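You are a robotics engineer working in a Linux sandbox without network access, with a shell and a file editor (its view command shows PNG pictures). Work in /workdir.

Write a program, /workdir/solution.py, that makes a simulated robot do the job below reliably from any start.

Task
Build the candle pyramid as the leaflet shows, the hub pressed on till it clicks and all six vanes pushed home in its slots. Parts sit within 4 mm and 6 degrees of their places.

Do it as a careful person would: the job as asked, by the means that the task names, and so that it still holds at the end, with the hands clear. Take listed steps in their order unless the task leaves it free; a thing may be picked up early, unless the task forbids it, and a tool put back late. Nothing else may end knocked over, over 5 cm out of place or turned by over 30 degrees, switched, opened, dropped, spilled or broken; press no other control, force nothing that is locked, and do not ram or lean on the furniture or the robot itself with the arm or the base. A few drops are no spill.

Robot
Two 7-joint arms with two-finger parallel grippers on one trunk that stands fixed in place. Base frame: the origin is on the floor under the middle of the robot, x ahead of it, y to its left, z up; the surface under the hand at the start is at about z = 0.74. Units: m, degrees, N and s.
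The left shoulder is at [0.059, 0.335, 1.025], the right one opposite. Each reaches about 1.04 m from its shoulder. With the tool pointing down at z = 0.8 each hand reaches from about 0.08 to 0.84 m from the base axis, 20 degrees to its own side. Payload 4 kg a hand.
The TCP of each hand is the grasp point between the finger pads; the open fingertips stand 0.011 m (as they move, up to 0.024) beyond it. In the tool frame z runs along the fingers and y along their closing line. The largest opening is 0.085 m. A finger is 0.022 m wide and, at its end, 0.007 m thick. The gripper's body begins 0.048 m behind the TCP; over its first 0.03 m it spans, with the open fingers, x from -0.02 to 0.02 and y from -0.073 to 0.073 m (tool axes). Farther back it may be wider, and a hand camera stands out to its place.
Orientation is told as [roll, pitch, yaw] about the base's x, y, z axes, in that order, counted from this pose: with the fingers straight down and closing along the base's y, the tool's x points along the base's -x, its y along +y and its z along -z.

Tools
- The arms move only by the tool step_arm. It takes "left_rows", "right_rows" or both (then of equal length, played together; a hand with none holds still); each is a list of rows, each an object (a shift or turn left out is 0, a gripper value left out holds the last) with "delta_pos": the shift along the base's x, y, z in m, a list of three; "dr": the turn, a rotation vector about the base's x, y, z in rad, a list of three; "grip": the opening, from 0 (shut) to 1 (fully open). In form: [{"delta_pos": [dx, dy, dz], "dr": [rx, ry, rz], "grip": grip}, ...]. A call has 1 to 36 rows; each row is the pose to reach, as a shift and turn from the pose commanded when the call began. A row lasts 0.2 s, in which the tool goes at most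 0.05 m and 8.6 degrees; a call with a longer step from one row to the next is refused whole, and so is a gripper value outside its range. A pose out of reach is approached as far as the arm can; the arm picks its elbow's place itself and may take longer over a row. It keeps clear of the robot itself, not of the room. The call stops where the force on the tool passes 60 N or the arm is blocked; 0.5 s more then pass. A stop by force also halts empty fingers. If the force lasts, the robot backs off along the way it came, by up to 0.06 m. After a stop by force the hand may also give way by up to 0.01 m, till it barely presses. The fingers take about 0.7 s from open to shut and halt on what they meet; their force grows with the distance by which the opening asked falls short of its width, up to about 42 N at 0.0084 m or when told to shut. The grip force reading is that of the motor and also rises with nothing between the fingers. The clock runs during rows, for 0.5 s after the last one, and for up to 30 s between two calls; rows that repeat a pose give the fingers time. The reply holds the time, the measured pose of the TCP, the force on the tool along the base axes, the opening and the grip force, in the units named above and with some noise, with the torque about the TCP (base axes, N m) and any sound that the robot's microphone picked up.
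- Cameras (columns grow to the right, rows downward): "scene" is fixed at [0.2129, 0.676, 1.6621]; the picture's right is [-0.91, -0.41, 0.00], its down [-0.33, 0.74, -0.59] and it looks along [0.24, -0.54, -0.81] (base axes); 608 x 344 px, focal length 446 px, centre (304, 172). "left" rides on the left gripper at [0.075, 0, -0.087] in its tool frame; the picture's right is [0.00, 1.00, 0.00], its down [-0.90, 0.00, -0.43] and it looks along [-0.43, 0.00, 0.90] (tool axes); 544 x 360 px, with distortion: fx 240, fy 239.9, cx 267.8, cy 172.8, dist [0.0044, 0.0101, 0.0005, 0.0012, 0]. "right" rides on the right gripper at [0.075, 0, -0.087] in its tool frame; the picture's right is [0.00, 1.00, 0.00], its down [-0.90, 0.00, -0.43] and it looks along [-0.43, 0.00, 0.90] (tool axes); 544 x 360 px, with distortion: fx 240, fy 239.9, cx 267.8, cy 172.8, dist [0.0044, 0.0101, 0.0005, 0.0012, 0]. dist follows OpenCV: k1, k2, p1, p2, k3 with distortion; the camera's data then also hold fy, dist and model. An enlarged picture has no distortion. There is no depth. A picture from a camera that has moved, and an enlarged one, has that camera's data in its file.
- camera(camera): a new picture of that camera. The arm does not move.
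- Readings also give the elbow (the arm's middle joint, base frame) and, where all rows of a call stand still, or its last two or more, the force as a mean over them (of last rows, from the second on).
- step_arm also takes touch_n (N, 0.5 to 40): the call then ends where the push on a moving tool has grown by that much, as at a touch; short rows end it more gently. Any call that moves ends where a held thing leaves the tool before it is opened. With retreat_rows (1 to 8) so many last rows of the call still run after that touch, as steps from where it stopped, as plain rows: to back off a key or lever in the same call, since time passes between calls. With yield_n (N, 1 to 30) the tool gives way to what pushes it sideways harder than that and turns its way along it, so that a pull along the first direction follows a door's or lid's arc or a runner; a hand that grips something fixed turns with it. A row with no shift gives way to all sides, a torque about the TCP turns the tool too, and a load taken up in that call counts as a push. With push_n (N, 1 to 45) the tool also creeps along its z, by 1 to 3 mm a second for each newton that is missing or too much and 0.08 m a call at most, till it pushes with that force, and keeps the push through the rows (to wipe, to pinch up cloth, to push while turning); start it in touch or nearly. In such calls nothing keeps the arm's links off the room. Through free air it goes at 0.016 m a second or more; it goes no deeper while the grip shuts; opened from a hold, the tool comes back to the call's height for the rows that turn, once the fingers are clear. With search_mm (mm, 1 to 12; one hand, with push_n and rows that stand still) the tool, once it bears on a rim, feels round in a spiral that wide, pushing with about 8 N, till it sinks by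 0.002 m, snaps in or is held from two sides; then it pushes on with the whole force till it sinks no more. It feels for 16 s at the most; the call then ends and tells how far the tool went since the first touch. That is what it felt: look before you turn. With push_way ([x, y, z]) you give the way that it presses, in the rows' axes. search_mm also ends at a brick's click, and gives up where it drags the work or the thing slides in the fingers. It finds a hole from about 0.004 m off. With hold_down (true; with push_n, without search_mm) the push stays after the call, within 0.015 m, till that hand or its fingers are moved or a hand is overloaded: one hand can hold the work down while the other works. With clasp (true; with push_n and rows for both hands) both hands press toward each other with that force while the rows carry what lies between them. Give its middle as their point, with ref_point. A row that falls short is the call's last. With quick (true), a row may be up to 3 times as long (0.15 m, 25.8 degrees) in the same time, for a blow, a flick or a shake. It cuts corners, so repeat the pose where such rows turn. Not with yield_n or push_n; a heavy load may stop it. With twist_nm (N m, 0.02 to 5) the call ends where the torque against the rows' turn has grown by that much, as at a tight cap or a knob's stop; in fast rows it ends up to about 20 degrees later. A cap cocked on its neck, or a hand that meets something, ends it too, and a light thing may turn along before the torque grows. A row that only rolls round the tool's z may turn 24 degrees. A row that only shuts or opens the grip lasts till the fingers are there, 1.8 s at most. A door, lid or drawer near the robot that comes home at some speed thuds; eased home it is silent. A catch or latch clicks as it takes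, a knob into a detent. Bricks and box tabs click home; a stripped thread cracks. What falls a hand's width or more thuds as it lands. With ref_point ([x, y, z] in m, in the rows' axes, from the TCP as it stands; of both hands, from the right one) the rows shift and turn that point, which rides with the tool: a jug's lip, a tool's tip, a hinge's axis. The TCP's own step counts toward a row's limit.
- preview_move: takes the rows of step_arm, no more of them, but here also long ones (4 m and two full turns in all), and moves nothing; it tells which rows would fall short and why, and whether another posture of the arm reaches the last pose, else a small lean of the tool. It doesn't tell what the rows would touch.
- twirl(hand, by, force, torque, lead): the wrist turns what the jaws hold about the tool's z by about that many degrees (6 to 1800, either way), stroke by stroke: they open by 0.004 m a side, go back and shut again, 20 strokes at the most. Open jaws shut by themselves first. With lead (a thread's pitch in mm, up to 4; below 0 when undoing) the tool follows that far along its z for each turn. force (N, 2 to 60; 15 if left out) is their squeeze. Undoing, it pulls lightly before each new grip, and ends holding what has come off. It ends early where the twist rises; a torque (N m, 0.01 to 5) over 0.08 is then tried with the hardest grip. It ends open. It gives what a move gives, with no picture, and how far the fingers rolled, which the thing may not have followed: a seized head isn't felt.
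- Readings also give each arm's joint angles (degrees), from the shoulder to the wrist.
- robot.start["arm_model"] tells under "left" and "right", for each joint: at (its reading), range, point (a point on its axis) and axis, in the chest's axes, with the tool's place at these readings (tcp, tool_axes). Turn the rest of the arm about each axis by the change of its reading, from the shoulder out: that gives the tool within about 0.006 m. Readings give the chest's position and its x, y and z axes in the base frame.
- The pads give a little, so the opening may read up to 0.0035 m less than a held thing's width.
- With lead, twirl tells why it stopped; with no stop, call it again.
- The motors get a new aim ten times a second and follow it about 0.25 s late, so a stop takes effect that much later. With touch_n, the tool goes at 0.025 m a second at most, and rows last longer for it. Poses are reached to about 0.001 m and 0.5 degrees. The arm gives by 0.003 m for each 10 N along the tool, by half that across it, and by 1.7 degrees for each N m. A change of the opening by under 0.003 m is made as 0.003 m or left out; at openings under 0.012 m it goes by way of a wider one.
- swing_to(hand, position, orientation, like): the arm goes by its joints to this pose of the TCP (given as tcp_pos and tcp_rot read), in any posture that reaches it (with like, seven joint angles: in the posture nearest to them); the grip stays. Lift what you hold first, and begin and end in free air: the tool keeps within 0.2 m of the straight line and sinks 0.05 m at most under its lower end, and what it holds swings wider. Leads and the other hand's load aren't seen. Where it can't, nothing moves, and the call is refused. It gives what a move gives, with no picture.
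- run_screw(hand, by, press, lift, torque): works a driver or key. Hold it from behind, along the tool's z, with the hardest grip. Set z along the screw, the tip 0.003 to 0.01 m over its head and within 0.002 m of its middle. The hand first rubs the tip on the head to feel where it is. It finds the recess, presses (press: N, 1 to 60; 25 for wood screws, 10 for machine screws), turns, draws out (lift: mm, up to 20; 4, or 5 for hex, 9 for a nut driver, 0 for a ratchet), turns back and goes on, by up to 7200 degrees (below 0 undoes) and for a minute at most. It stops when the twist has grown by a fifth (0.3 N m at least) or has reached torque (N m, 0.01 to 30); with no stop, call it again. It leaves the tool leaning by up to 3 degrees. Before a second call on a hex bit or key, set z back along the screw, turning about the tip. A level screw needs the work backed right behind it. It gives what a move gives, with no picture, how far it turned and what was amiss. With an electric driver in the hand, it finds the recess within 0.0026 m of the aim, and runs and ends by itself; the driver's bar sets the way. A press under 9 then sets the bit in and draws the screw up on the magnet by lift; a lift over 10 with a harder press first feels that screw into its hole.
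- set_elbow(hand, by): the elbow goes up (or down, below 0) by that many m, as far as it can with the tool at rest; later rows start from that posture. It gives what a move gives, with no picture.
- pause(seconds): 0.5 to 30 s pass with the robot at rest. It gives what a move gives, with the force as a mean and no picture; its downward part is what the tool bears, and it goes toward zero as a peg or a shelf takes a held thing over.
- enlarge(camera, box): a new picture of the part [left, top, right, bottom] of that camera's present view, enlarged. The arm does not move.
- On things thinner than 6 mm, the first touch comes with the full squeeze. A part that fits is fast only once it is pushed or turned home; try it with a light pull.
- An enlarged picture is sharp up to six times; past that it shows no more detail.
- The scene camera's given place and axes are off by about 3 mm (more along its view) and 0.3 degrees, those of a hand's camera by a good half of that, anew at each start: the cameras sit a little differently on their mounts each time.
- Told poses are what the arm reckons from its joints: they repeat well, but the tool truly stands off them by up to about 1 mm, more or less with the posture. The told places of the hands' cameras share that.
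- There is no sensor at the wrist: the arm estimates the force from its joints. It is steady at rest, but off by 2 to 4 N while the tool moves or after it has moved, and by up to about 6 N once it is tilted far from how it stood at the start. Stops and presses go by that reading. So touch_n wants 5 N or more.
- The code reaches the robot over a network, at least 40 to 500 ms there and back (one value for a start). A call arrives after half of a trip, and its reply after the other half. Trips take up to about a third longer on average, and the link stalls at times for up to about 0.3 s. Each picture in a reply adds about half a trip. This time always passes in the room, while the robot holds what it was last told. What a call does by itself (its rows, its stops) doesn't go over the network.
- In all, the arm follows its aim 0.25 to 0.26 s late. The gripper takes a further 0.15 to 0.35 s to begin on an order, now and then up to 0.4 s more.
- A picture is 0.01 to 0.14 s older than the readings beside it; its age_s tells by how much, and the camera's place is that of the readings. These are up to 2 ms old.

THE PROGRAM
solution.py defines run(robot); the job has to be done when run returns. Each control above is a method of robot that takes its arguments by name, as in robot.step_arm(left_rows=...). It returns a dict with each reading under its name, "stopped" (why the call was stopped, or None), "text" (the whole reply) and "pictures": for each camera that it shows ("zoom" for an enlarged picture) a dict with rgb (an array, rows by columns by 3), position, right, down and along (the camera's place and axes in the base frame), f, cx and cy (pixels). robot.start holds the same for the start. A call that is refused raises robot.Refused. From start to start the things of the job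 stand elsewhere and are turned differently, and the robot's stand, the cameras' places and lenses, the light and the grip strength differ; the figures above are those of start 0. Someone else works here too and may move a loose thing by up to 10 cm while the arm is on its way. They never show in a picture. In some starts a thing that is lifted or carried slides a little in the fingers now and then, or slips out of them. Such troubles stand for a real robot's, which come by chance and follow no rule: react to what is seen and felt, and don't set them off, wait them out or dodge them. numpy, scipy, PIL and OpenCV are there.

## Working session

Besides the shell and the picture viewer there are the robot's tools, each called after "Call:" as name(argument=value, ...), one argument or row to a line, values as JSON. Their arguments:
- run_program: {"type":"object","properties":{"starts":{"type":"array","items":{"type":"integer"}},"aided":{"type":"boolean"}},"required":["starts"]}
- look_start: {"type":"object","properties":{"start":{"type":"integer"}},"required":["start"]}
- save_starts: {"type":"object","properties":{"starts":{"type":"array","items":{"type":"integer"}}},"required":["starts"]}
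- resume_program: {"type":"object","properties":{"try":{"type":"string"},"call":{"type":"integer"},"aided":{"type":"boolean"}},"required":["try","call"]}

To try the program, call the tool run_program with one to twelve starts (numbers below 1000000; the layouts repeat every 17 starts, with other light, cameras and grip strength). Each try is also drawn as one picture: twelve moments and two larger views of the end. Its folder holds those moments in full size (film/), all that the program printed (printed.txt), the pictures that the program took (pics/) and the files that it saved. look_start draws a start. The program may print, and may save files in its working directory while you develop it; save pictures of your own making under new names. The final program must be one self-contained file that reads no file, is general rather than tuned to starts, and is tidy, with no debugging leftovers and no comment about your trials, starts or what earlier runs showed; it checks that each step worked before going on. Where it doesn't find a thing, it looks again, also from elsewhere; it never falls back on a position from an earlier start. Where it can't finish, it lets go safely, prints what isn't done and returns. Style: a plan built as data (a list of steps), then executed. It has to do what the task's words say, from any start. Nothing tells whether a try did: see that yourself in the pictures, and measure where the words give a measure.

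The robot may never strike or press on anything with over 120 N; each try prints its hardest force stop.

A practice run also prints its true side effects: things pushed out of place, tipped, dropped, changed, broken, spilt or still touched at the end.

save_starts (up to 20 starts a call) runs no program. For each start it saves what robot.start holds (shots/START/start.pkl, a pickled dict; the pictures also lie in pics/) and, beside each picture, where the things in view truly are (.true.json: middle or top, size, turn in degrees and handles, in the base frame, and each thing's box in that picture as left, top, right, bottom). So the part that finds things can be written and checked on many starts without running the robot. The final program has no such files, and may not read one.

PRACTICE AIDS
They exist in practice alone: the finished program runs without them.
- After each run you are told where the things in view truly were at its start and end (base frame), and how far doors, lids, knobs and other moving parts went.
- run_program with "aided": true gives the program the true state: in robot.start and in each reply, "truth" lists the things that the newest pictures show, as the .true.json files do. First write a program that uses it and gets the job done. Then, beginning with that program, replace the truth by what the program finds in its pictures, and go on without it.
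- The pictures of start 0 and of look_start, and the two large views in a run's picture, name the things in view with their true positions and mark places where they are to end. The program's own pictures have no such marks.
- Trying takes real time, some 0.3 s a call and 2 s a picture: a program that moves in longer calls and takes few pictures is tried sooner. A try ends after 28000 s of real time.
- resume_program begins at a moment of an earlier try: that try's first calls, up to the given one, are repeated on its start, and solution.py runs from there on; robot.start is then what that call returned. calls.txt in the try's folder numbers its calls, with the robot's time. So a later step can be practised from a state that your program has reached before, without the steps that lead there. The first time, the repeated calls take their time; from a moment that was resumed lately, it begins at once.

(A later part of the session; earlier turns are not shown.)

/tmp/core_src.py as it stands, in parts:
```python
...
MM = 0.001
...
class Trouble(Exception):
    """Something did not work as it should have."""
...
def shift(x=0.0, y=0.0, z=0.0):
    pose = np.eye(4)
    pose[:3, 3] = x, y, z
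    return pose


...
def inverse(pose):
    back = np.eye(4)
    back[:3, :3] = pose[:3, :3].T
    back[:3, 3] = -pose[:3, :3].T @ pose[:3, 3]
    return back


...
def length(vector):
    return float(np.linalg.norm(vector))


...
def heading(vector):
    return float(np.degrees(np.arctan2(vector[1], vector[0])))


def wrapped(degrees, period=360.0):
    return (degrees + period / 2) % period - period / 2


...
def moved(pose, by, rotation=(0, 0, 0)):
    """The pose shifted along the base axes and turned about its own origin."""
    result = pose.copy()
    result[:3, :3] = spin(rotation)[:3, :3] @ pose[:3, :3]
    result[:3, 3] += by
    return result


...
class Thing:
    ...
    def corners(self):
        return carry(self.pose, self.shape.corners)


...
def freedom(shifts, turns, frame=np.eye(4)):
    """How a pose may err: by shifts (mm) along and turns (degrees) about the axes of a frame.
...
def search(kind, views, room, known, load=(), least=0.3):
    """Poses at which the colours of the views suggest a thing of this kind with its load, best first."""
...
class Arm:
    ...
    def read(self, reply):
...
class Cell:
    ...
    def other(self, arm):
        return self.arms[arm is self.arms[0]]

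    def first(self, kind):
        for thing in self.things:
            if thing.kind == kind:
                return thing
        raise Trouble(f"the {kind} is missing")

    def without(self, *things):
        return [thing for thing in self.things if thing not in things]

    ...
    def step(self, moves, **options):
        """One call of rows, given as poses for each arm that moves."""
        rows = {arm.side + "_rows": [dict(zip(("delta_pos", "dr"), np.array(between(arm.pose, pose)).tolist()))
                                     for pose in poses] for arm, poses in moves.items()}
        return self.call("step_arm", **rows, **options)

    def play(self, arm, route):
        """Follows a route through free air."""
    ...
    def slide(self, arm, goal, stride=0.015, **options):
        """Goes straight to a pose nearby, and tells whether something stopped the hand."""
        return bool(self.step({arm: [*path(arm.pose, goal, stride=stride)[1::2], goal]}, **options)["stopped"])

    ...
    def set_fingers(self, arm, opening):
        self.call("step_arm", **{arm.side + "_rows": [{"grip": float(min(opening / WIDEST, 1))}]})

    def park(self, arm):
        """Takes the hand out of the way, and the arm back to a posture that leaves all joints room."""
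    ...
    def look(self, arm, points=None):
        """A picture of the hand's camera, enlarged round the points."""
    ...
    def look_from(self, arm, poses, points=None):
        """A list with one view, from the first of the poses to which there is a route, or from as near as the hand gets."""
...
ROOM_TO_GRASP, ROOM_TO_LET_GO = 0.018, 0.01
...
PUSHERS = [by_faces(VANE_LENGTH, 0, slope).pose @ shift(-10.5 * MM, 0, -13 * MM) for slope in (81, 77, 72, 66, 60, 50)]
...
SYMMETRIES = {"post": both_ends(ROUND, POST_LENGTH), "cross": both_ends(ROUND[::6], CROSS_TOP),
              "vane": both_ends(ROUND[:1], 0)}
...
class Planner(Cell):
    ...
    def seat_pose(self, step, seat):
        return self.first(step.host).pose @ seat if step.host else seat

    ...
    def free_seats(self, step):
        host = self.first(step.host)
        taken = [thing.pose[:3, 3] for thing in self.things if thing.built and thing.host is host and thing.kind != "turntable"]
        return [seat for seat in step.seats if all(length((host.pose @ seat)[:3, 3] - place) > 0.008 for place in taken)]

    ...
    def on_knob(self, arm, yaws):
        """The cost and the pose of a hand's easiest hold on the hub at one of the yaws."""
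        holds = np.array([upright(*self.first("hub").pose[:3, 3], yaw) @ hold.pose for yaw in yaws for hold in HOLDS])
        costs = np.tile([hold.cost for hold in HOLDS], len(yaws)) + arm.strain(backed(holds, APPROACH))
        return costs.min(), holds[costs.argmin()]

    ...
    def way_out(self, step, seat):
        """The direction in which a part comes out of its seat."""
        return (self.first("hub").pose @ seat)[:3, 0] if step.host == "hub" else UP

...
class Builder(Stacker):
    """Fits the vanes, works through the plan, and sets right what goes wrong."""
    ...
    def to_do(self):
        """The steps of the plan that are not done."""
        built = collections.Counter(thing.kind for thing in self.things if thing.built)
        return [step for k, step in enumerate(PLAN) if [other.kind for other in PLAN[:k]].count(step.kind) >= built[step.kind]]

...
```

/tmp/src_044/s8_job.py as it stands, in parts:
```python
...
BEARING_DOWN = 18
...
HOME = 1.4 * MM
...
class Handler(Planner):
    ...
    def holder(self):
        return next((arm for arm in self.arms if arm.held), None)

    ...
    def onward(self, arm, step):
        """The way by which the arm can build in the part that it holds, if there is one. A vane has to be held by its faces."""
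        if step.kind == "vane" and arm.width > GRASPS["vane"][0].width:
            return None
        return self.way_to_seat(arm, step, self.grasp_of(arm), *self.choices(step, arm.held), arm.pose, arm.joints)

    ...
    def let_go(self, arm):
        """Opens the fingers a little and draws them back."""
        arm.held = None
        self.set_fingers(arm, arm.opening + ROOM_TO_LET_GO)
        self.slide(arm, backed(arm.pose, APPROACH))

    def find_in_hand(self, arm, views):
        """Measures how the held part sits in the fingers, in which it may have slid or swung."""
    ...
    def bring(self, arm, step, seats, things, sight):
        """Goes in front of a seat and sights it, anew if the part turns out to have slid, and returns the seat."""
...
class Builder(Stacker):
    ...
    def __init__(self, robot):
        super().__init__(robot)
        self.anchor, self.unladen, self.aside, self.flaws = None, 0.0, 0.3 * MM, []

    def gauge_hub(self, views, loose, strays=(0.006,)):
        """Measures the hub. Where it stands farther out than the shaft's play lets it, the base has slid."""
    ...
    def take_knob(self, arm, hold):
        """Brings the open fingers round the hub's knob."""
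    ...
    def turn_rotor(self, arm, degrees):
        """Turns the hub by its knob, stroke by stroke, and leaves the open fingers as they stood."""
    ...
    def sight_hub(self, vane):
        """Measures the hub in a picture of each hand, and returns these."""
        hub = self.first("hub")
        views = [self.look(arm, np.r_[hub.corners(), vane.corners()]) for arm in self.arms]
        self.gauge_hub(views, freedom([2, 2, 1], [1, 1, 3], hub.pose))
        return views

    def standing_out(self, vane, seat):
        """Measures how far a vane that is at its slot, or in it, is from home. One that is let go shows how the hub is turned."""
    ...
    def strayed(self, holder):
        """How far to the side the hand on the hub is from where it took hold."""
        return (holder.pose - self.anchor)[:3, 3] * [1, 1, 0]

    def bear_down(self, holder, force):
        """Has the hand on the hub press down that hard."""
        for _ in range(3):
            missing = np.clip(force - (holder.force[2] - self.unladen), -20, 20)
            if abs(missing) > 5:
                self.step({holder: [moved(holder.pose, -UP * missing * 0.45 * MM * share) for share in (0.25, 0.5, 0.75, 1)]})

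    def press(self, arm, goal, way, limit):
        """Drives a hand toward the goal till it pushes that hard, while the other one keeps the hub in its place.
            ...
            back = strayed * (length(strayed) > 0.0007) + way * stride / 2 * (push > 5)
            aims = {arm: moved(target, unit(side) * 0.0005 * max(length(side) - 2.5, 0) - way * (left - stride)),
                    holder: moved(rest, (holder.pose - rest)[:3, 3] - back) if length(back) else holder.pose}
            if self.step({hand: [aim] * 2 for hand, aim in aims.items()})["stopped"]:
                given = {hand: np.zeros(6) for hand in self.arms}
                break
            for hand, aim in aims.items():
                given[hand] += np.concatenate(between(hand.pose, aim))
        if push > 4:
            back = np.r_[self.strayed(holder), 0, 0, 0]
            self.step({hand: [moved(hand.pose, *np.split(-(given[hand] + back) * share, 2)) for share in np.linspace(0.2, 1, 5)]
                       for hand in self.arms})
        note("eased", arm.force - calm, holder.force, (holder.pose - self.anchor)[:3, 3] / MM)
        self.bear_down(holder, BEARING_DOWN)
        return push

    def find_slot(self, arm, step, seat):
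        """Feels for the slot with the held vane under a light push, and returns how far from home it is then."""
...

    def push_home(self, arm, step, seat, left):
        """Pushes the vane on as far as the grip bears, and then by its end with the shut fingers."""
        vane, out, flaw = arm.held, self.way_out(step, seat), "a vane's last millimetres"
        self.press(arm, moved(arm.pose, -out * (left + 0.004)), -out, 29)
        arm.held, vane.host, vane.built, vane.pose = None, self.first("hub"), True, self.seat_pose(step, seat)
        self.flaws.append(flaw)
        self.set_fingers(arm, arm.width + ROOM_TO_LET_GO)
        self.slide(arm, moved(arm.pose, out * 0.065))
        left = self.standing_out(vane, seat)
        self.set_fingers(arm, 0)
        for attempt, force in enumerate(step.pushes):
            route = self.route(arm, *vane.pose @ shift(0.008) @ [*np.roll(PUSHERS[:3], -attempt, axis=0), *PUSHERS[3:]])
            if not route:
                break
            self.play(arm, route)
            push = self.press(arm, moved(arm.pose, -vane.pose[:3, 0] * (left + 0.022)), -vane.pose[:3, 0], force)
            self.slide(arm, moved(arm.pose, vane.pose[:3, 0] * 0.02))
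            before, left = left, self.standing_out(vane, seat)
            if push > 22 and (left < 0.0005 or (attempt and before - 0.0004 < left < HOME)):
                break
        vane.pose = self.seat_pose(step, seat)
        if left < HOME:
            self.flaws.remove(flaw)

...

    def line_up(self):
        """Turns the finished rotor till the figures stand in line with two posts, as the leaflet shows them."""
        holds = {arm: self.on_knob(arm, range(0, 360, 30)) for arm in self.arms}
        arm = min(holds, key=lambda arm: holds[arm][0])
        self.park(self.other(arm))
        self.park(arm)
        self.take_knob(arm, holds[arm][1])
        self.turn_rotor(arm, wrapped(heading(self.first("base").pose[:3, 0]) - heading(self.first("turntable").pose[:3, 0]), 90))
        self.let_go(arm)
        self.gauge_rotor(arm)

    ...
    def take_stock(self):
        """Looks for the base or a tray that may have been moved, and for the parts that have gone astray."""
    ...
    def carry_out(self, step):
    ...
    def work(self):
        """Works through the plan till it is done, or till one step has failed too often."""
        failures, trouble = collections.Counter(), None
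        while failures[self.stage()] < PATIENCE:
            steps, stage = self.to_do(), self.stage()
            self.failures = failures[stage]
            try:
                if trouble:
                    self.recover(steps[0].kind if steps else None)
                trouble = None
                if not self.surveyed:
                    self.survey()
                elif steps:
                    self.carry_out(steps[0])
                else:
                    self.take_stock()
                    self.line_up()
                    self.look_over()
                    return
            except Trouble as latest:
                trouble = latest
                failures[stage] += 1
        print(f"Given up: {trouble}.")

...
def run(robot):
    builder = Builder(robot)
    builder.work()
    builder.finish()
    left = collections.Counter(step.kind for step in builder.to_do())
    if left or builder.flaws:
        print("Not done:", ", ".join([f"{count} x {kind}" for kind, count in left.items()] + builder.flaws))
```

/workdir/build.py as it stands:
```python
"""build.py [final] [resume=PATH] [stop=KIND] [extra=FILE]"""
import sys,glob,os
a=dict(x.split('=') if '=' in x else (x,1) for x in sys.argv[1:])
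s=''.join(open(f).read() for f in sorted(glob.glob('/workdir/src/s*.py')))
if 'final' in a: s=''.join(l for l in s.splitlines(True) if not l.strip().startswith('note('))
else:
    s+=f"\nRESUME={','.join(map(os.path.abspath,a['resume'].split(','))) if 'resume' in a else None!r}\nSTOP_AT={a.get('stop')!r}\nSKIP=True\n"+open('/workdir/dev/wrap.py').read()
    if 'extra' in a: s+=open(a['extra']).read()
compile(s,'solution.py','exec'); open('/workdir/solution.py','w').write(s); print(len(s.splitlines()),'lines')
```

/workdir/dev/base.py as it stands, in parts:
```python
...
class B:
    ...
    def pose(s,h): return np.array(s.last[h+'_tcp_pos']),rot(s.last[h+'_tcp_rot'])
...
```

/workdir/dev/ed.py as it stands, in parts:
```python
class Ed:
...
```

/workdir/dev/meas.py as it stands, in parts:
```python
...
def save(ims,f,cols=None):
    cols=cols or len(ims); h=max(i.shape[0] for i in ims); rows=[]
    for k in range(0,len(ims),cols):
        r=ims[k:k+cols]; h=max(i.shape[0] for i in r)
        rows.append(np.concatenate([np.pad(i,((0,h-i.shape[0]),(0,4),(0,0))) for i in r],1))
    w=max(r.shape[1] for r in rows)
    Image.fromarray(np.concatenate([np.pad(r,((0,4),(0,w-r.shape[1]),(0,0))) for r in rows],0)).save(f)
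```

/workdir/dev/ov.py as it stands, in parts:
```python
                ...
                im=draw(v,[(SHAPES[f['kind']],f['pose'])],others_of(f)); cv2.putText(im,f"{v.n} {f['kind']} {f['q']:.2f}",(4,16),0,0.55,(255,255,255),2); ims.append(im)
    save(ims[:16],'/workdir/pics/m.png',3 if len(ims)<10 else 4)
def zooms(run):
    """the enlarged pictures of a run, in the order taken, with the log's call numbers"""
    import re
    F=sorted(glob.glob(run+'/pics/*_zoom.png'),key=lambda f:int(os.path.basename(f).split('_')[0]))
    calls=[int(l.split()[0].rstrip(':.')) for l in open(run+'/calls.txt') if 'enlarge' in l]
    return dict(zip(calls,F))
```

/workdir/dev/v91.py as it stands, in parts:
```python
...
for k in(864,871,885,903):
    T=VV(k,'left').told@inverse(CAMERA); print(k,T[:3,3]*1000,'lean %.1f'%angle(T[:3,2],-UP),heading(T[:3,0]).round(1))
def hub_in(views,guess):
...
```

```bash
cd /workdir/dev && sed -i 's/heading(T\[:3,0\]).round(1)/round(heading(T[:3,0]),1)/' v91.py && python3 v91.py
```

```text
base [ 530.1 -120.   740. ] z=[-0.  0.  1.] yaw=170.53
864 [ 525.6 -118.3  999.3] lean 25.4 162.1
871 [ 526.  -118.2  998.9] lean 25.3 162.3
885 [ 525.3 -118.1  998.3] lean 25.4 162.0
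903 [ 515.9 -135.5  997.6] lean 25.3 160.6
885 hub q 0.57 [ 531.1 -119.7  948.9] tilt 0.1
  base q 0.36 [ 531.4 -120.1  740.6] z=[-0.  0.  1.] yaw=170.39 tilt 0.4
903 hub q 0.53 [ 523.1 -135.2  948.5] tilt 5.2
  base q 0.28 [ 530.9 -120.   740.4] z=[0. 0. 1.] yaw=170.56 tilt 0.2
937 left hub q 0.53 [ 533.8 -117.8  952.8]
    ['q0.84 h-154 out -1.1', 'q0.66 h-94 out -0.3', 'q0.70 h-34 out -0.2', 'q0.70 h26 out -0.2', 'q0.68 h86 out -0.2', 'q0.61 h146 out -0.8']
937 right hub q 0.56 [ 531.2 -119.7  949.5]
    ['q0.84 h-154 out -0.9', 'q0.63 h-94 out -0.4', 'q0.71 h-35 out -0.7', 'q0.71 h26 out -0.8', 'q0.70 h86 out -0.7', 'q0.60 h146 out 1.3']
947 left hub q 0.58 [ 532.7 -118.4  952.1]
    ['q0.61 h-130 out -0.6', 'q0.67 h-70 out 0.3', 'q0.70 h-10 out 0.6', 'q0.67 h50 out 0.4', 'q0.69 h110 out 0.1', 'q0.83 h170 out -0.8']
947 right hub q 0.60 [ 529.6 -120.3  948. ]
    ['q0.60 h-130 out -0.7', 'q0.69 h-70 out 0.2', 'q0.71 h-10 out 0.3', 'q0.68 h50 out 0.1', 'q0.69 h110 out -0.1', 'q0.81 h170 out -0.9']
```

```bash
cd /workdir/dev && cat > sp.py <<'E'
import re,glob,sys,numpy as np
n=0; ev=[]; firsts=[]
for f in sorted(sum((glob.glob(f'/workdir/runs/{r}_start*/log.txt') for r in sys.argv[1:]),[])):
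    seq=[]; rel=[]
    for l in open(f):
        m=re.match(r'\[(\d+).*?\] press (\S+) mm (\S+) N side (\S+) hub \[(.*?)\]',l)
        if m: seq.append((int(m[1]),float(m[2]),float(m[3]),np.linalg.norm(np.array(m[5].split(),float))))
        elif '] eased' in l and seq:
            n+=1; a=np.array(seq); end=np.linalg.norm(np.array(re.findall(r'\[([^\[\]]*)\]',l)[-1].split(),float)[:2])
            if a[:,3].max()>5 or end>4: ev.append('%s call %d peak %.0f last %.0f stray max %.1f end %.1f'%(f.split('/')[-2],a[0,0],a[:,2].max(),a[-1,2],a[:,3].max(),end))
            rel.append(('P',a[:,2].max())); seq=[]
        elif '] vane rel' in l: rel.append(('x',float(re.search(r'rel \[\s*(\S+)',l)[1])))
        elif '===== STEP' in l or '] END' in l:
            xs=[(rel[i-1][1],r[1]) for i,r in enumerate(rel) if r[0]=='x' and i and rel[i-1][0]=='P']
            k=next((i for i,(p,x) in enumerate(xs) if x<13),None)
            if k is not None and len(xs)>k+2: firsts.append((*xs[k+1],xs[-1][1],len(xs)-k-2))
            rel=[]
print(n,'presses'); print('\n'.join(ev))
F=np.array(firsts); print(len(F))
for lo,hi in((-9,0),(0,.3),(.3,.6),(.6,1),(1,2),(2,20)):
    s=F[(F[:,1]>=lo)&(F[:,1]<hi)]
    if len(s): print('after grip push %.1f..%.1f: n %d push med %.0f, then moved med %.2f max %.2f, pushes %.1f'%(lo,hi,len(s),np.median(s[:,0]),np.median(s[:,1]-s[:,2]),(s[:,1]-s[:,2]).max(),s[:,3].mean()))
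E
python3 sp.py 034 040 043
```

```text
564 presses
034_start59 call 433 peak 20 last 20 stray max 3.2 end 5.0
040_start75 call 617 peak 19 last 19 stray max 3.6 end 4.3
142
after grip push -9.0..0.0: n 26 push med 23, then moved med -0.10 max 0.34, pushes 1.0
after grip push 0.0..0.3: n 15 push med 20, then moved med 0.24 max 0.89, pushes 1.3
after grip push 0.3..0.6: n 13 push med 23, then moved med 0.44 max 0.72, pushes 1.1
after grip push 0.6..1.0: n 11 push med 20, then moved med 0.80 max 1.52, pushes 1.3
after grip push 1.0..2.0: n 11 push med 27, then moved med 1.47 max 2.40, pushes 1.6
after grip push 2.0..20.0: n 66 push med 26, then moved med 3.28 max 6.23, pushes 2.0
```

```bash
cd /workdir/dev && python3 - <<'E'
from ed import Ed
with Ed('s8') as r:
    r('''        if push > 4:
            back = np.r_''','''        if push > 4 or length(self.strayed(holder)) > 0.003:
            back = np.r_''')
    r('''        self.anchor, self.unladen, self.aside, self.flaws = None, 0.0, 0.3 * MM, []
''','''        self.anchor, self.unladen, self.aside, self.flaws, self.second_tries = None, 0.0, 0.3 * MM, [], []
''')
    s=open('/workdir/src/s8_job.py').read()
    old=s[s.index('    def push_home(self'):s.index('    def line_up(self')]
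    r(old,'''    def push_home(self, arm, step, vane, slot):
        """Pushes a vane by its end with the shut fingers till it is measured to be home."""
        left = self.standing_out(vane, slot)
        self.set_fingers(arm, 0)
        for attempt, force in enumerate(step.pushes):
            route = self.route(arm, *vane.pose @ shift(0.008) @ [*np.roll(PUSHERS[:3], -attempt, axis=0), *PUSHERS[3:]])
            if not route:
                break
            self.play(arm, route)
            push = self.press(arm, moved(arm.pose, -vane.pose[:3, 0] * (left + 0.022)), -vane.pose[:3, 0], force)
            self.slide(arm, moved(arm.pose, vane.pose[:3, 0] * 0.02))
            before, left = left, self.standing_out(vane, slot)
            if push > 22 and (left < 0.0005 or (attempt and before - 0.0004 < left < HOME)):
                break
        vane.pose, vane.sure = self.seat_pose(step, slot), left < HOME
        if vane.sure:
            self.second_tries = []

    @contextlib.contextmanager
    def hub_held(self, holder, step, slots, station):
        """Has a hand turn the nearest of the slots to the station's heading and hold the hub, and gives that slot."""
        hub = self.first("hub")
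        self.take_knob(holder, self.on_knob(holder, [station + 90])[1])
        turns = [(wrapped(station - heading(self.way_out(step, slot))), slot) for slot in slots]
        degrees, slot = min(turns, key=lambda option: abs(option[0]))
        self.turn_rotor(holder, degrees)
        self.set_fingers(holder, 0)
        self.unladen = holder.force[2]
        try:
            self.bear_down(holder, BEARING_DOWN)
            self.anchor = holder.pose
            self.gauge_hub([self.look(holder, hub.corners())], freedom([1.5, 1.5, 0.5], [0.5, 0.5, 3], hub.pose))
            yield slot
        finally:
            self.bear_down(holder, 0)
            self.let_go(holder)

    def slot_in(self, arm, step):
        """One hand holds the hub, while the other pushes its vane in as far as the grip bears, and then home."""
        vane, way = arm.held, self.onward(arm, step)
        if not way:
            raise Trouble("there is no free way for the vane")
        if arm.sign * arm.pose[1, 3] < 0:
            self.park(arm)
        station = heading(self.way_out(step, way[0]))
        with self.hub_held(self.other(arm), step, self.free_seats(step), station) as slot:
            seat = self.bring(arm, step, [slot @ own for own in SYMMETRIES["vane"]], self.without(vane),
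                              lambda *_: self.find_in_hand(arm, self.sight_hub(vane)))
            arm.grip = arm.grip @ inverse(seat) @ slot
            vane.pose = arm.pose @ arm.grip
            left, out = self.find_slot(arm, step, slot), self.way_out(step, slot)
            self.press(arm, moved(arm.pose, -out * (left + 0.004)), -out, 29)
            arm.held, vane.host, vane.built, vane.sure, vane.pose = None, self.first("hub"), True, False, self.seat_pose(step, slot)
            self.second_tries = [(arm, step, vane, slot, station + off) for off in (-12, 12, 0)]
            self.set_fingers(arm, arm.width + ROOM_TO_LET_GO)
            self.slide(arm, moved(arm.pose, out * 0.065))
            self.push_home(arm, step, vane, slot)

    def push_again(self, arm, step, vane, slot, station):
        """Takes up a vane that is in its slot, but was not seen to get home."""
        self.take_stock()
        self.park(arm)
        self.set_fingers(arm, 0)
        with self.hub_held(self.other(arm), step, [slot], station):
            self.look_from(arm, vane.pose @ shift(0.04) @ PUSHERS)
            self.push_home(arm, step, vane, slot)

''')
    r('''                elif steps:
                    self.carry_out(steps[0])''','''                elif self.second_tries:
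                    self.push_again(*self.second_tries.pop())
                elif steps:
                    self.carry_out(steps[0])''')
    r('''    if left or builder.flaws:
        print("Not done:", ", ".join([f"{count} x {kind}" for kind, count in left.items()] + builder.flaws))''','''    flaws = builder.flaws + ["a vane's last millimetres" for thing in builder.things if thing.built and not thing.sure]
    if left or flaws:
        print("Not done:", ", ".join([f"{count} x {kind}" for kind, count in left.items()] + flaws))''')
E
grep -n "\.sure" ../src/*.py | cut -c1-170; for s in 95 92; do awk '$1>40{printf "%s", ($4=="enlarge"?"E":$4=="swing_to"?"W":"."); if($1%100==0) printf "[%d %ds]\n",$1,$2}' ../runs/044_start$s/calls.txt; echo; done | head -13; cat drop.py
```

```text
../src/s3_fit.py:16:        self.built, self.sure, self.origin = False, True, None
../src/s6_cell.py:267:        thing.sure = thing.kind in FURNITURE
../src/s6_cell.py:292:        thing.pose, thing.sure = match.pose, True
../src/s8_job.py:50:            if not part.sure:
../src/s8_job.py:60:        (strays or kept)[0].sure = False
../src/s8_job.py:81:            part.pose, part.sure = part.origin, False
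../src/s8_job.py:97:            part.pose, part.sure = moved(part.pose, gone), False
../src/s8_job.py:113:        part.sure = self.measure(part, [self.look(arm, part.corners())], loose, 0.007)
../src/s8_job.py:114:        if not part.sure:
../src/s8_job.py:115:            (part.host or part).sure = False
../src/s8_job.py:120:            part.sure = False
../src/s8_job.py:127:            part.sure = False
../src/s8_job.py:211:        part.sure = False
../src/s8_job.py:229:            self.first("base").sure = False
../src/s8_job.py:248:            base.sure = match.quality >= SEEN
../src/s8_job.py:249:            self.relocate(base, moved(base.pose, base.sure * (match.pose - cross.pose)[:3, 3]))
../src/s8_job.py:251:            base.sure = self.measure(host, views, self.play_of(host), 0.005, shifted_about(host.pose, 0.007))
../src/s8_job.py:252:        if not base.sure:
../src/s8_job.py:313:        part.sure = self.measure(part, views, loose) or self.measure(part, self.look_round(part, 0.01), loose)
../src/s8_job.py:315:        if not part.sure:
../src/s8_job.py:331:            base.sure = False
../src/s8_job.py:505:        vane.pose, vane.sure = self.seat_pose(step, slot), left < HOME
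../src/s8_job.py:506:        if vane.sure:
../src/s8_job.py:543:            arm.held, vane.host, vane.built, vane.sure, vane.pose = None, self.first("hub"), True, False, self.seat_pose(step, slot)
../src/s8_job.py:611:        doubtful = [thing for thing in self.things if thing.kind in FURNITURE and not thing.sure]
../src/s8_job.py:621:            part.pose, part.sure, part.origin = part.origin, False, None
../src/s8_job.py:692:    flaws = builder.flaws + ["a vane's last millimetres" for thing in builder.things if thing.built and not thing.sure]
E.W.E.E...E......E.E.E..........E...E.E.W.E.E...E......E..E.[100 233s]
E.......E...E.E.......E...E.E....E.....E.E.E..........E.E.E.E...E......E.......................W.E.E[200 505s]
.E..E..E......E.....E..E.E..E..E.E..E.......E......E..E..W..E.....E..E.E...........E...E......E.....[300 735s]
....E..E......E.E.E..........E..E.....E.......E...E.....EE........E...E.....E.......E.E...........E.[400 943s]
..E......E.........E...E......E.........E...E......E.........E...E.E.E.E..E.....E.........E..E......[500 1151s]
E..........E..EE....EE....EE....EE......EE..........EE...................EE.......E......E..........[600 1289s]
E.EE.EE....EE....EE....EE.....EE.....EE.........EE.............EE......E......E.........E..EE....EE.[700 1420s]
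...EEEE......EE.....EE..........EE...............EE...................EE..................EE........[800 1536s]
..........EE..................EE......E......E..........E..EE.EE....EE......EE..........EE..........[900 1676s]
...EE......E......E..........E........W..E.E.E.E...E.E.E.E..E.E..E......E......E.EE....EE......EE...[1000 1847s]
........EE...................EE......E......E.........E.EE....EE......EE....EE..........EE..........[1100 1984s]
.........EE..................EE..................EE........E.........E..E.E..E.E...
E..E.E..E......E........E..E.E..E.E...E......E.E.E.......E..[100 207s]

# ---- dev hook: lets a carried part fall, once per chosen stage
_play = Cell.play; _dropped = set(); _drng = None; DROPS = set()
def _dropping_play(self, arm, route):
    global _drng
    if _drng is None and self.surveyed:
        _drng = np.random.default_rng(int(abs(self.first('base').pose[0, 3]) * 1e6))
        DROPS.update([int(_drng.choice([19, 18, 17, 12, 7])), int(_drng.choice([16, 15, 14, 13, 11, 10, 9, 8])), int(_drng.choice([6, 5, 4, 3, 2, 1]))])
    key = arm.held and len(self.to_do())
    if key in DROPS and key not in _dropped:
        _dropped.add(key); n = int(len(route.rows) * _drng.uniform(0, 0.7))
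        for first in range(0, n, 21): self.step({arm: route.rows[first:min(n, first + 21)]})
        note('DROP', arm.side, arm.held.kind, show(arm.held.pose)); self.set_fingers(arm, arm.opening + 0.02)
        raise Trouble('dropped by the hook')
    return _play(self, arm, route)
Cell.play = _dropping_play
```

```bash
cd /workdir/dev && cat > zs.py <<'E'
"""zs.py RUN FROM TO [cols scale]: montage of the enlarged pictures between two calls"""
from ov import *
Z=zooms('/workdir/runs/'+sys.argv[1]); ks=[k for k in Z if int(sys.argv[2])<=k<=int(sys.argv[3])]; cols=int(sys.argv[4]) if len(sys.argv)>4 else 4; sc=float(sys.argv[5]) if len(sys.argv)>5 else .5
ims=[]
for k in ks:
    im=cv2.resize(np.array(Image.open(Z[k]).convert('RGB')),None,fx=sc,fy=sc,interpolation=cv2.INTER_AREA); cv2.putText(im,str(k),(4,16),0,.55,(255,0,255),2); ims.append(im)
save(ims,'/workdir/pics/m.png',cols); print(ks)
E
python3 zs.py 044_start95 903 985 5 0.42
```

```text
[904, 905, 912, 919, 930, 942, 944, 946, 948, 952, 954, 956, 958, 961, 963, 966, 973, 980, 982, 983]
```

View /workdir/pics/m.png

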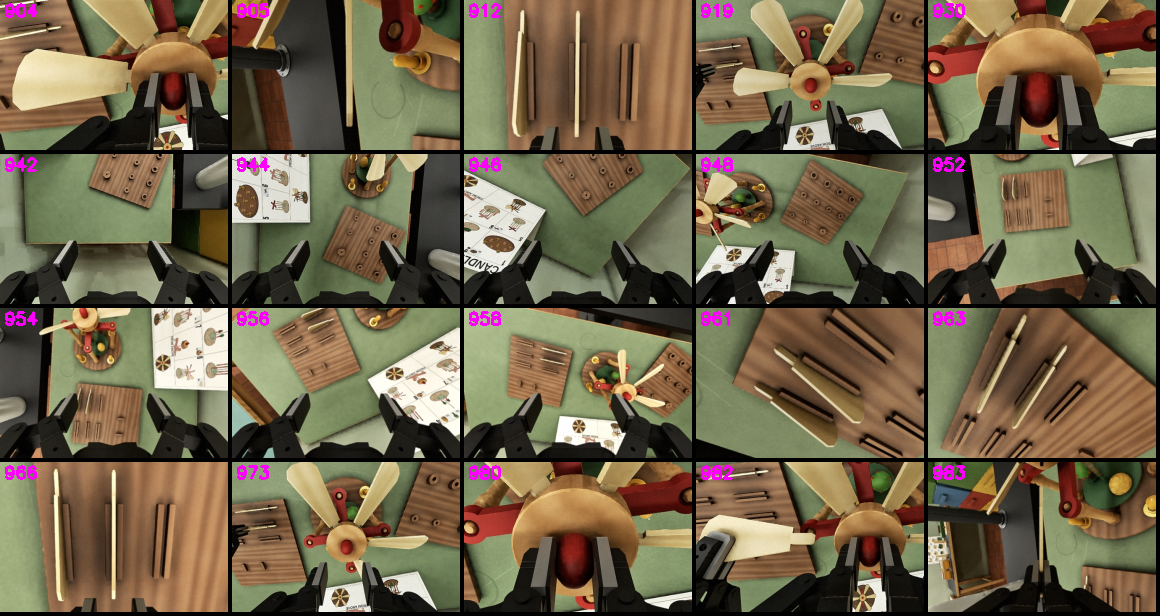

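```bash
cd /workdir && cat > dev/again.py <<'E'

# ---- dev hook: breaks off the push of the first and of the last vane
_push_home = Builder.push_home; _broken = set()
def _breaking(self, arm, step, vane, slot):
    n = len(self.to_do())
    if n in (5, 0) and n not in _broken:
        _broken.add(n); raise Trouble('broken off by the hook')
    return _push_home(self, arm, step, vane, slot)
Builder.push_home = _breaking
E
cd dev && timeout 500 python3 fake.py 3 2>&1 | tail -3; cd .. && python3 build.py extra=dev/again.py
```

```text
3 ok sim 1834s cpu 63s grasps 20
    1x skep: the skep has to be grasped anew: hand_over < carry_out < work < trial < wor
2625 lines
```

Call:
run_program(
  starts=[93,96,97,98],
)

```text
start 93: the program ran to its end; ended at 1685 s after 1035 calls; force stops 0; side effects: none; picture: runs/045_start93/film.png
truly, at the start (base frame, m): pyramid base middle [0.497, 0.001, 0.758], turned -88.0 degrees; pyramid turntable middle [0.659, 0.404, 0.844], turned 149.0 degrees; skep figure middle [0.696, 0.275, 0.753], turned 91.0 degrees; apple tree figure middle [0.6, 0.142, 0.752], turned 144.0 degrees; turned post middle [0.472, 0.387, 0.844], turned -80.0 degrees; beeswax candle middle [0.388, 0.373, 0.79], turned -80.0 degrees; turned post middle [0.483, 0.324, 0.844], turned -80.0 degrees; beeswax candle middle [0.399, 0.31, 0.79], turned -80.0 degrees; turned post middle [0.494, 0.261, 0.844], turned -80.0 degrees; beeswax candle middle [0.41, 0.247, 0.79], turned -80.0 degrees; turned post middle [0.504, 0.198, 0.844], turned -80.0 degrees; beeswax candle middle [0.42, 0.183, 0.79], turned -80.0 degrees; pyramid cross middle [0.581, -0.33, 0.77], turned -73.0 degrees; pyramid vane middle [0.458, -0.261, 0.771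], turned -73.0 degrees; pyramid vane middle [0.494, -0.38, 0.771], turned -73.0 degrees; pyramid vane middle [0.413, -0.274, 0.771], turned -73.0 degrees
truly, at the end (base frame, m): pyramid base middle [0.498, 0.001, 0.758], turned -88.0 degrees; pyramid turntable middle [0.498, 0.001, 0.862], turned -179.0 degrees; skep figure middle [0.528, 0.001, 0.805], turned -75.0 degrees; apple tree figure middle [0.468, 0.001, 0.815], turned -172.0 degrees; turned post middle [0.431, -0.001, 0.845], turned -58.0 degrees; beeswax candle middle [0.433, 0.063, 0.793], turned 31.0 degrees; turned post middle [0.496, 0.069, 0.845], turned -59.0 degrees; beeswax candle middle [0.437, -0.064, 0.793], turned 122.0 degrees; turned post middle [0.5, -0.067, 0.845], turned -73.0 degrees; beeswax candle middle [0.559, 0.066, 0.793], turned -13.0 degrees; turned post middle [0.566, 0.003, 0.845], turned -58.0 degrees; beeswax candle middle [0.563, -0.06, 0.793], turned -58.0 degrees; pyramid cross middle [0.499, 0.001, 0.926], turned -88.0 degrees; pyramid vane middle [0.432, -0.001, 0.961], turned -178.0 degrees; pyramid vane middle [0.463, 0.057, 0.961], turned 122.0 degrees; pyramid vane middle [0.529, 0.06, 0.961], turned 62.0 degrees

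start 96: the program ran to its end; ended at 913 s after 299 calls; force stops 0; side effects: none; picture: runs/045_start96/film.png
truly, at the start (base frame, m): pyramid base middle [0.538, -0.015, 0.758], turned -97.0 degrees; pyramid turntable middle [0.656, 0.431, 0.859], turned -107.0 degrees; skep figure middle [0.302, 0.394, 0.753], turned -119.0 degrees; apple tree figure middle [0.576, 0.105, 0.752], turned -92.0 degrees; turned post middle [0.493, 0.421, 0.844], turned -98.0 degrees; beeswax candle middle [0.409, 0.433, 0.79], turned -98.0 degrees; turned post middle [0.484, 0.357, 0.844], turned -98.0 degrees; beeswax candle middle [0.4, 0.37, 0.79], turned -98.0 degrees; turned post middle [0.474, 0.294, 0.844], turned -98.0 degrees; beeswax candle middle [0.39, 0.306, 0.79], turned -98.0 degrees; turned post middle [0.465, 0.231, 0.844], turned -98.0 degrees; beeswax candle middle [0.381, 0.243, 0.79], turned -98.0 degrees; pyramid cross middle [0.5, -0.335, 0.77], turned -91.0 degrees; pyramid vane middle [0.405, -0.231, 0.771], turned -91.0 degrees; pyramid vane middle [0.402, -0.356, 0.771], turned -91.0 degrees; pyramid vane middle [0.358, -0.23, 0.771], turned -91.0 degrees
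truly, at the end (base frame, m): pyramid base middle [0.538, -0.015, 0.758], turned -97.0 degrees; pyramid turntable middle [0.538, -0.015, 0.862], turned -97.0 degrees; skep figure middle [0.813, 0.548, 0.753], turned -124.0 degrees; apple tree figure middle [0.541, 0.015, 0.815], turned 16.0 degrees; turned post middle [0.493, 0.421, 0.844], turned -98.0 degrees; beeswax candle middle [0.409, 0.433, 0.79], turned -98.0 degrees; turned post middle [0.484, 0.357, 0.844], turned -98.0 degrees; beeswax candle middle [0.4, 0.37, 0.79], turned -98.0 degrees; turned post middle [0.474, 0.294, 0.844], turned -98.0 degrees; beeswax candle middle [0.39, 0.306, 0.79], turned -98.0 degrees; turned post middle [0.465, 0.231, 0.844], turned -98.0 degrees; beeswax candle middle [0.381, 0.243, 0.79], turned -98.0 degrees; pyramid cross middle [0.5, -0.335, 0.77], turned -91.0 degrees; pyramid vane middle [0.405, -0.231, 0.771], turned -91.0 degrees; pyramid vane middle [0.402, -0.356, 0.771], turned -91.0 degrees; pyramid vane middle [0.358, -0.23, 0.771], turned -91.0 degrees
Given up: no grasp of the skep is free.
Not done: 1 x skep, 4 x post, 1 x cross, 4 x candle, 1 x hub, 6 x vane

start 97: the program ran to its end; ended at 1510 s after 970 calls; force stops 0; side effects: none; picture: runs/045_start97/film.png
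truly, at the start (base frame, m): pyramid base middle [0.52, 0.037, 0.758], turned -97.0 degrees; pyramid turntable middle [0.612, 0.336, 0.859], turned 18.0 degrees; skep figure middle [0.322, 0.498, 0.762], turned -177.0 degrees; apple tree figure middle [0.437, 0.471, 0.773], turned -127.0 degrees; turned post middle [0.46, 0.419, 0.844], turned -86.0 degrees; beeswax candle middle [0.375, 0.413, 0.79], turned -86.0 degrees; turned post middle [0.465, 0.355, 0.844], turned -86.0 degrees; beeswax candle middle [0.38, 0.349, 0.79], turned -86.0 degrees; turned post middle [0.47, 0.292, 0.844], turned -86.0 degrees; beeswax candle middle [0.385, 0.285, 0.79], turned -86.0 degrees; turned post middle [0.475, 0.228, 0.844], turned -86.0 degrees; beeswax candle middle [0.39, 0.221, 0.79], turned -86.0 degrees; pyramid cross middle [0.515, -0.34, 0.77], turned -110.0 degrees; pyramid vane middle [0.458, -0.211, 0.771], turned -110.0 degrees; pyramid vane middle [0.415, -0.328, 0.771], turned -110.0 degrees; pyramid vane middle [0.413, -0.195, 0.771], turned -110.0 degrees
truly, at the end (base frame, m): pyramid base middle [0.522, 0.037, 0.758], turned -97.0 degrees; pyramid turntable middle [0.522, 0.037, 0.862], turned -6.0 degrees; skep figure middle [0.492, 0.041, 0.805], turned 125.0 degrees; apple tree figure middle [0.552, 0.033, 0.815], turned 117.0 degrees; turned post middle [0.514, -0.031, 0.845], turned -97.0 degrees; beeswax candle middle [0.468, 0.107, 0.793], turned 7.0 degrees; turned post middle [0.455, 0.045, 0.845], turned -67.0 degrees; beeswax candle middle [0.452, -0.018, 0.793], turned 112.0 degrees; turned post middle [0.531, 0.104, 0.845], turned -112.0 degrees; beeswax candle middle [0.577, -0.033, 0.793], turned -82.0 degrees; turned post middle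 [0.59, 0.028, 0.845], turned -21.0 degrees; beeswax candle middle [0.593, 0.091, 0.793], turned -23.0 degrees; pyramid cross middle [0.522, 0.037, 0.925], turned -97.0 degrees; pyramid vane middle [0.496, 0.098, 0.961], turned 113.0 degrees; pyramid vane middle [0.562, 0.09, 0.961], turned 53.0 degrees; pyramid vane middle [0.59, 0.028, 0.961], turned -8.0 degrees

start 98: the program ran to its end; ended at 2387 s after 1324 calls; force stops 0; side effects: none; picture: runs/045_start98/film.png
truly, at the start (base frame, m): pyramid base middle [0.417, -0.049, 0.758], turned 8.0 degrees; pyramid turntable middle [0.505, 0.381, 0.844], turned 126.0 degrees; skep figure middle [0.45, 0.228, 0.777], turned -35.0 degrees; apple tree figure middle [0.364, 0.4, 0.773], turned 89.0 degrees; turned post middle [0.405, 0.336, 0.844], turned -90.0 degrees; beeswax candle middle [0.32, 0.336, 0.79], turned -90.0 degrees; turned post middle [0.405, 0.272, 0.844], turned -90.0 degrees; beeswax candle middle [0.32, 0.272, 0.79], turned -90.0 degrees; turned post middle [0.405, 0.208, 0.844], turned -90.0 degrees; beeswax candle middle [0.32, 0.208, 0.79], turned -90.0 degrees; turned post middle [0.405, 0.144, 0.844], turned -90.0 degrees; beeswax candle middle [0.32, 0.144, 0.79], turned -90.0 degrees; pyramid cross middle [0.462, -0.437, 0.77], turned -112.0 degrees; pyramid vane middle [0.41, -0.306, 0.771], turned -112.0 degrees; pyramid vane middle [0.363, -0.422, 0.771], turned -112.0 degrees; pyramid vane middle [0.366, -0.289, 0.771], turned -112.0 degrees
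truly, at the end (base frame, m): pyramid base middle [0.418, -0.049, 0.758], turned 8.0 degrees; pyramid turntable middle [0.418, -0.049, 0.862], turned 8.0 degrees; skep figure middle [0.388, -0.053, 0.805], turned 145.0 degrees; apple tree figure middle [0.448, -0.045, 0.815], turned 15.0 degrees; turned post middle [0.458, -0.131, 0.764], turned -21.0 degrees; beeswax candle middle [0.347, 0.005, 0.793], turned 53.0 degrees; turned post middle [0.485, -0.039, 0.845], turned -165.0 degrees; beeswax candle middle [0.364, -0.12, 0.793], turned 143.0 degrees; turned post middle [0.408, 0.018, 0.845], turned -51.0 degrees; beeswax candle middle [0.472, 0.023, 0.793], turned -7.0 degrees; turned post middle [0.428, -0.116, 0.845], turned -96.0 degrees; beeswax candle middle [0.489, -0.102, 0.793], turned -52.0 degrees; pyramid cross middle [0.419, -0.049, 0.925], turned -82.0 degrees; pyramid vane middle [0.377, 0.004, 0.961], turned 127.0 degrees; pyramid vane middle [0.352, -0.058, 0.961], turned -173.0 degrees; pyramid vane middle [0.485, -0.04, 0.961], turned 7.0 degrees
```

```bash
cd /workdir && for s in 96 98; do echo "== $s"; grep "STEP\|GRASP\|TROUBLE\|left at" runs/045_start$s/log.txt | cut -c1-150 | head -$([ $s = 96 ] && echo 40 || echo 70); done; for s in 93 97; do echo "== $s"; grep "TROUBLE" runs/045_start$s/log.txt | cut -c1-120; done
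```

```text
== 96
[42 92s c9] ===== STEP turntable
[47 107s c11] GRASP left turntable [657.3  430.61 753.94] tilt 0.1@129 yaw -107.6 lean 0 vs axis 0 cost 0.2 room 18
[70 154s c12] left at [ 0.61 -0.12 -0.15] tilt 0.1@-49 yaw 0.1
[70 154s c12] ===== STEP tree
[86 198s c19] TROUBLE the tree has to be grasped anew | in drag < fetch < carry_out < work < run < run < <module> < _ru
[89 206s c19] ===== STEP tree
[98 230s c25] GRASP left tree [621.93 103.55 744.8 ] tilt 76.5@171 yaw 179.6 lean 17 vs axis 75 cost 3.6 room 18
[117 267s c28] left at [ 0.69 -0.02  0.44] tilt 0.9@-178 yaw 0.0
[117 267s c28] ===== STEP skep
[129 298s c40] GRASP left skep [317.9  376.25 756.21] tilt 98.0@131 yaw -39.6 lean 22 vs axis 120 cost 2.7 room 18
[141 334s c42] TROUBLE the skep has to be grasped anew | in hand_over < carry_out < work < run < run < <module> < _run_c
[144 342s c43] ===== STEP skep
[154 364s c53] GRASP left skep [466.56 561.4  756.02] tilt 98.2@109 yaw -22.0 lean 7 vs axis 95 cost 2.1 room 18
[167 402s c55] TROUBLE the skep has to be grasped anew | in hand_over < carry_out < work < run < run < <module> < _run_c
[169 407s c55] ===== STEP skep
[179 432s c66] TROUBLE no grasp of the skep is free | in fetch < carry_out < work < run < run < <module> < _run_code 
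[183 454s c66] ===== STEP skep
[196 493s c75] TROUBLE no grasp of the skep is free | in fetch < carry_out < work < run < run < <module> < _run_code 
[199 510s c75] ===== STEP skep
[211 547s c87] TROUBLE no grasp of the skep is free | in fetch < carry_out < work < run < run < <module> < _run_code 
[213 571s c87] ===== STEP skep
[223 596s c97] TROUBLE no grasp of the skep is free | in fetch < carry_out < work < run < run < <module> < _run_code 
[225 612s c97] ===== STEP skep
[235 646s c112] TROUBLE no grasp of the skep is free | in fetch < carry_out < work < run < run < <module> < _run_code 
[237 672s c112] ===== STEP skep
[249 708s c129] TROUBLE no grasp of the skep is free | in fetch < carry_out < work < run < run < <module> < _run_code 
[252 734s c129] ===== STEP skep
[262 758s c138] TROUBLE no grasp of the skep is free | in fetch < carry_out < work < run < run < <module> < _run_code 
[264 779s c138] ===== STEP skep
[274 805s c148] TROUBLE no grasp of the skep is free | in fetch < carry_out < work < run < run < <module> < _run_code 
[276 822s c148] ===== STEP skep
[285 842s c160] TROUBLE no grasp of the skep is free | in fetch < carry_out < work < run < run < <module> < _run_code 
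[287 867s c161] ===== STEP skep
[297 898s c169] TROUBLE no grasp of the skep is free | in fetch < carry_out < work < run < run < <module> < _run_code 
== 98
[43 89s c9] ===== STEP turntable
[47 95s c11] GRASP left turntable [506.02 381.08 738.56] tilt 0.1@32 yaw -54.5 lean 0 vs axis 0 cost 0.2 room 18
[70 142s c15] left at [-0.1   0.2  -0.16] tilt 0.1@22 yaw -0.5
[70 142s c15] ===== STEP tree
[86 181s c38] GRASP left tree [365.18 399.98 739.03] tilt 0.3@123 yaw 0.0 lean 30 vs axis 30 cost 0.7 room 18
[106 232s c41] left at [-0.25 -0.07 -0.11] tilt 1.1@-143 yaw -0.0
[106 232s c41] ===== STEP skep
[125 291s c53] GRASP right skep [451.17 227.74 754.23] tilt 0.7@73 yaw 102.5 lean 30 vs axis 30 cost 1.2 room 18
[128 298s c53] TROUBLE the skep is not where it was | in grasp < _logged_grasp < pick_up < <genexpr> < fetch < carry_
[131 305s c53] ===== STEP skep
[142 330s c70] GRASP left post [407.96 272.13 756.13] tilt 0.0@82 yaw -90.1 lean 0 vs axis 0 cost 0.0 room 18
[153 368s c70] TROUBLE the skep has to be grasped anew | in clear_round < fetch < carry_out < work < run < run < <module
[156 373s c70] ===== STEP skep
[162 394s c75] GRASP left post [408.1  336.13 756.12] tilt 0.0@82 yaw -90.1 lean 0 vs axis 0 cost 0.0 room 18
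[173 416s c75] TROUBLE the skep has to be grasped anew | in clear_round < fetch < carry_out < work < run < run < <module
[175 420s c75] ===== STEP skep
[180 439s c82] GRASP left skep [423.58 325.03 771.48] tilt 100.6@-79 yaw 100.1 lean 6 vs axis 95 cost 2.1 room 18
[193 464s c84] TROUBLE the skep has to be grasped anew | in hand_over < carry_out < work < run < run < <module> < _run_c
[196 471s c84] ===== STEP skep
[206 502s c93] GRASP right skep [765.3  299.25 755.82] tilt 98.1@-141 yaw 39.2 lean 53 vs axis 45 cost 1.8 room 18
[227 544s c100] left at [-0.79 -0.28 -0.26] tilt 0.4@177 yaw -0.0
[227 544s c100] ===== STEP post
[237 566s c101] GRASP left post [598.29 638.79 748.51] tilt 90.0@-147 yaw -57.4 lean 16 vs axis 105 cost 3.3 room 18
[257 604s c105] left at [-0.01  0.26  1.02] tilt 0.5@25 yaw 0.0
[257 604s c105] ===== STEP post
[257 604s c106] GRASP left post [802.53 406.82 750.23] tilt 89.7@132 yaw 47.9 lean 30 vs axis 60 cost 3.8 room 18
[282 670s c122] TROUBLE the post keeps sliding in the fingers | in bring < build_in < carry_out < work < run < run < <module> <
[286 684s c122] ===== STEP post
[305 728s c128] TROUBLE the base is not where it was | in sight < <lambda> < bring < build_in < carry_out < work < run
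[309 738s c128] ===== STEP post
[323 766s c130] TROUBLE the base is not where it was | in sight < <lambda> < bring < build_in < carry_out < work < run
[327 778s c130] ===== STEP post
[341 807s c132] TROUBLE the base is not where it was | in sight < <lambda> < bring < build_in < carry_out < work < run
[348 824s c133] ===== STEP post
[378 886s c136] GRASP left post [725.48 520.   748.66] tilt 89.9@-24 yaw -113.7 lean 30 vs axis 120 cost 3.8 room 18
[394 921s c144] TROUBLE the post is not seen in the fingers | in find_in_hand < sight < <lambda> < bring < build_in < carry_o
[398 936s c144] ===== STEP post
[407 959s c150] TROUBLE the post is not seen in the fingers | in find_in_hand < sight < <lambda> < bring < build_in < carry_o
[410 969s c150] ===== STEP post
[420 996s c156] TROUBLE the post is not seen in the fingers | in find_in_hand < sight < <lambda> < bring < build_in < carry_o
[422 1004s c156] ===== STEP post
[427 1015s c159] TROUBLE the post is not seen in the fingers | in find_in_hand < sight < <lambda> < bring < build_in < carry_o
[434 1034s c159] ===== STEP post
[439 1047s c162] GRASP left post [788.13 597.81 748.51] tilt 90.0@-152 yaw -62.5 lean 30 vs axis 60 cost 3.8 room 18
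[447 1065s c162] TROUBLE the left hand did not get through: stopped in row 13 (left hand): the held thing left the tool; the commanded pose is now the
[451 1073s c162] ===== STEP post
[475 1111s c165] GRASP left post [554.5  -21.2  748.45] tilt 89.7@47 yaw 136.7 lean 15 vs axis 75 cost 4.4 room 18
[523 1226s c183] left at [ 0.88  0.03 -1.57] tilt 0.8@-55 yaw 0.0
[523 1226s c183] ===== STEP post
[525 1233s c184] GRASP right post [407.68 144.13 756.14] tilt 0.0@82 yaw -90.1 lean 0 vs axis 0 cost 0.0 room 18
[544 1267s c185] left at [ 0.67 -0.35 -0.81] tilt 0.2@137 yaw -0.0
[544 1267s c185] ===== STEP post
[545 1270s c186] GRASP left post [407.82 208.13 756.13] tilt 0.0@82 yaw -90.1 lean 0 vs axis 0 cost 0.1 room 18
[564 1298s c186] left at [ 0.4  -0.41 -0.05] tilt 0.3@22 yaw -0.0
[564 1298s c186] ===== STEP cross
[565 1302s c186] GRASP right cross [ 461.53 -438.78  765.02] tilt 0.0@60 yaw -111.9 lean 0 vs axis 0 cost 0.0 room 18
[584 1337s c190] left at [-0.48 -0.14 -1.37] tilt 0.4@124 yaw 0.1
[584 1337s c190] ===== STEP candle
[584 1337s c204] GRASP right candle [322.68 144.31 755.14] tilt 0.0@82 yaw -90.1 lean 12 vs axis 12 cost 0.3 room 18
[605 1388s c205] left at [0.12 0.57 1.6 ] tilt 0.4@-84 yaw -0.0
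[605 1388s c205] ===== STEP candle
[606 1394s c206] GRASP left candle [322.82 208.31 755.13] tilt 0.0@82 yaw -90.1 lean 12 vs axis 12 cost 0.3 room 18
[624 1424s c207] left at [ 0.56 -0.02  1.44] tilt 1.0@83 yaw 0.0
[624 1424s c207] ===== STEP candle
[624 1424s c208] GRASP left candle [322.96 272.31 755.13] tilt 0.0@82 yaw -90.1 lean 12 vs axis 12 cost 1.0 room 18
[645 1462s c209] left at [-0.04  0.31  0.9 ] tilt 0.8@123 yaw -0.0
[645 1462s c209] ===== STEP candle
[645 1462s c210] GRASP left candle [323.1  336.31 755.12] tilt 0.0@82 yaw -90.1 lean 12 vs axis 12 cost 0.6 room 18
[677 1518s c211] left at [-0.14  0.    1.1 ] tilt 0.2@115 yaw -0.0
[677 1518s c211] ===== STEP hub
== 93
[128 290s c36] TROUBLE the skep has to be grasped anew | in hand_over < carry_out < work < run < run < <module> < _run_c
[153 356s c54] TROUBLE the skep has to be grasped anew | in hand_over < carry_out < work < run < run < <module> < _run_c
[455 889s c93] TROUBLE broken off by the hook | in _breaking < slot_in < carry_out < work < run < run < <module
[936 1534s c126] TROUBLE broken off by the hook | in _breaking < slot_in < carry_out < work < run < run < <module
== 97
[384 751s c114] TROUBLE broken off by the hook | in _breaking < slot_in < carry_out < work < run < run < <module
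[896 1390s c140] TROUBLE broken off by the hook | in _breaking < slot_in < carry_out < work < run < run < <module
```

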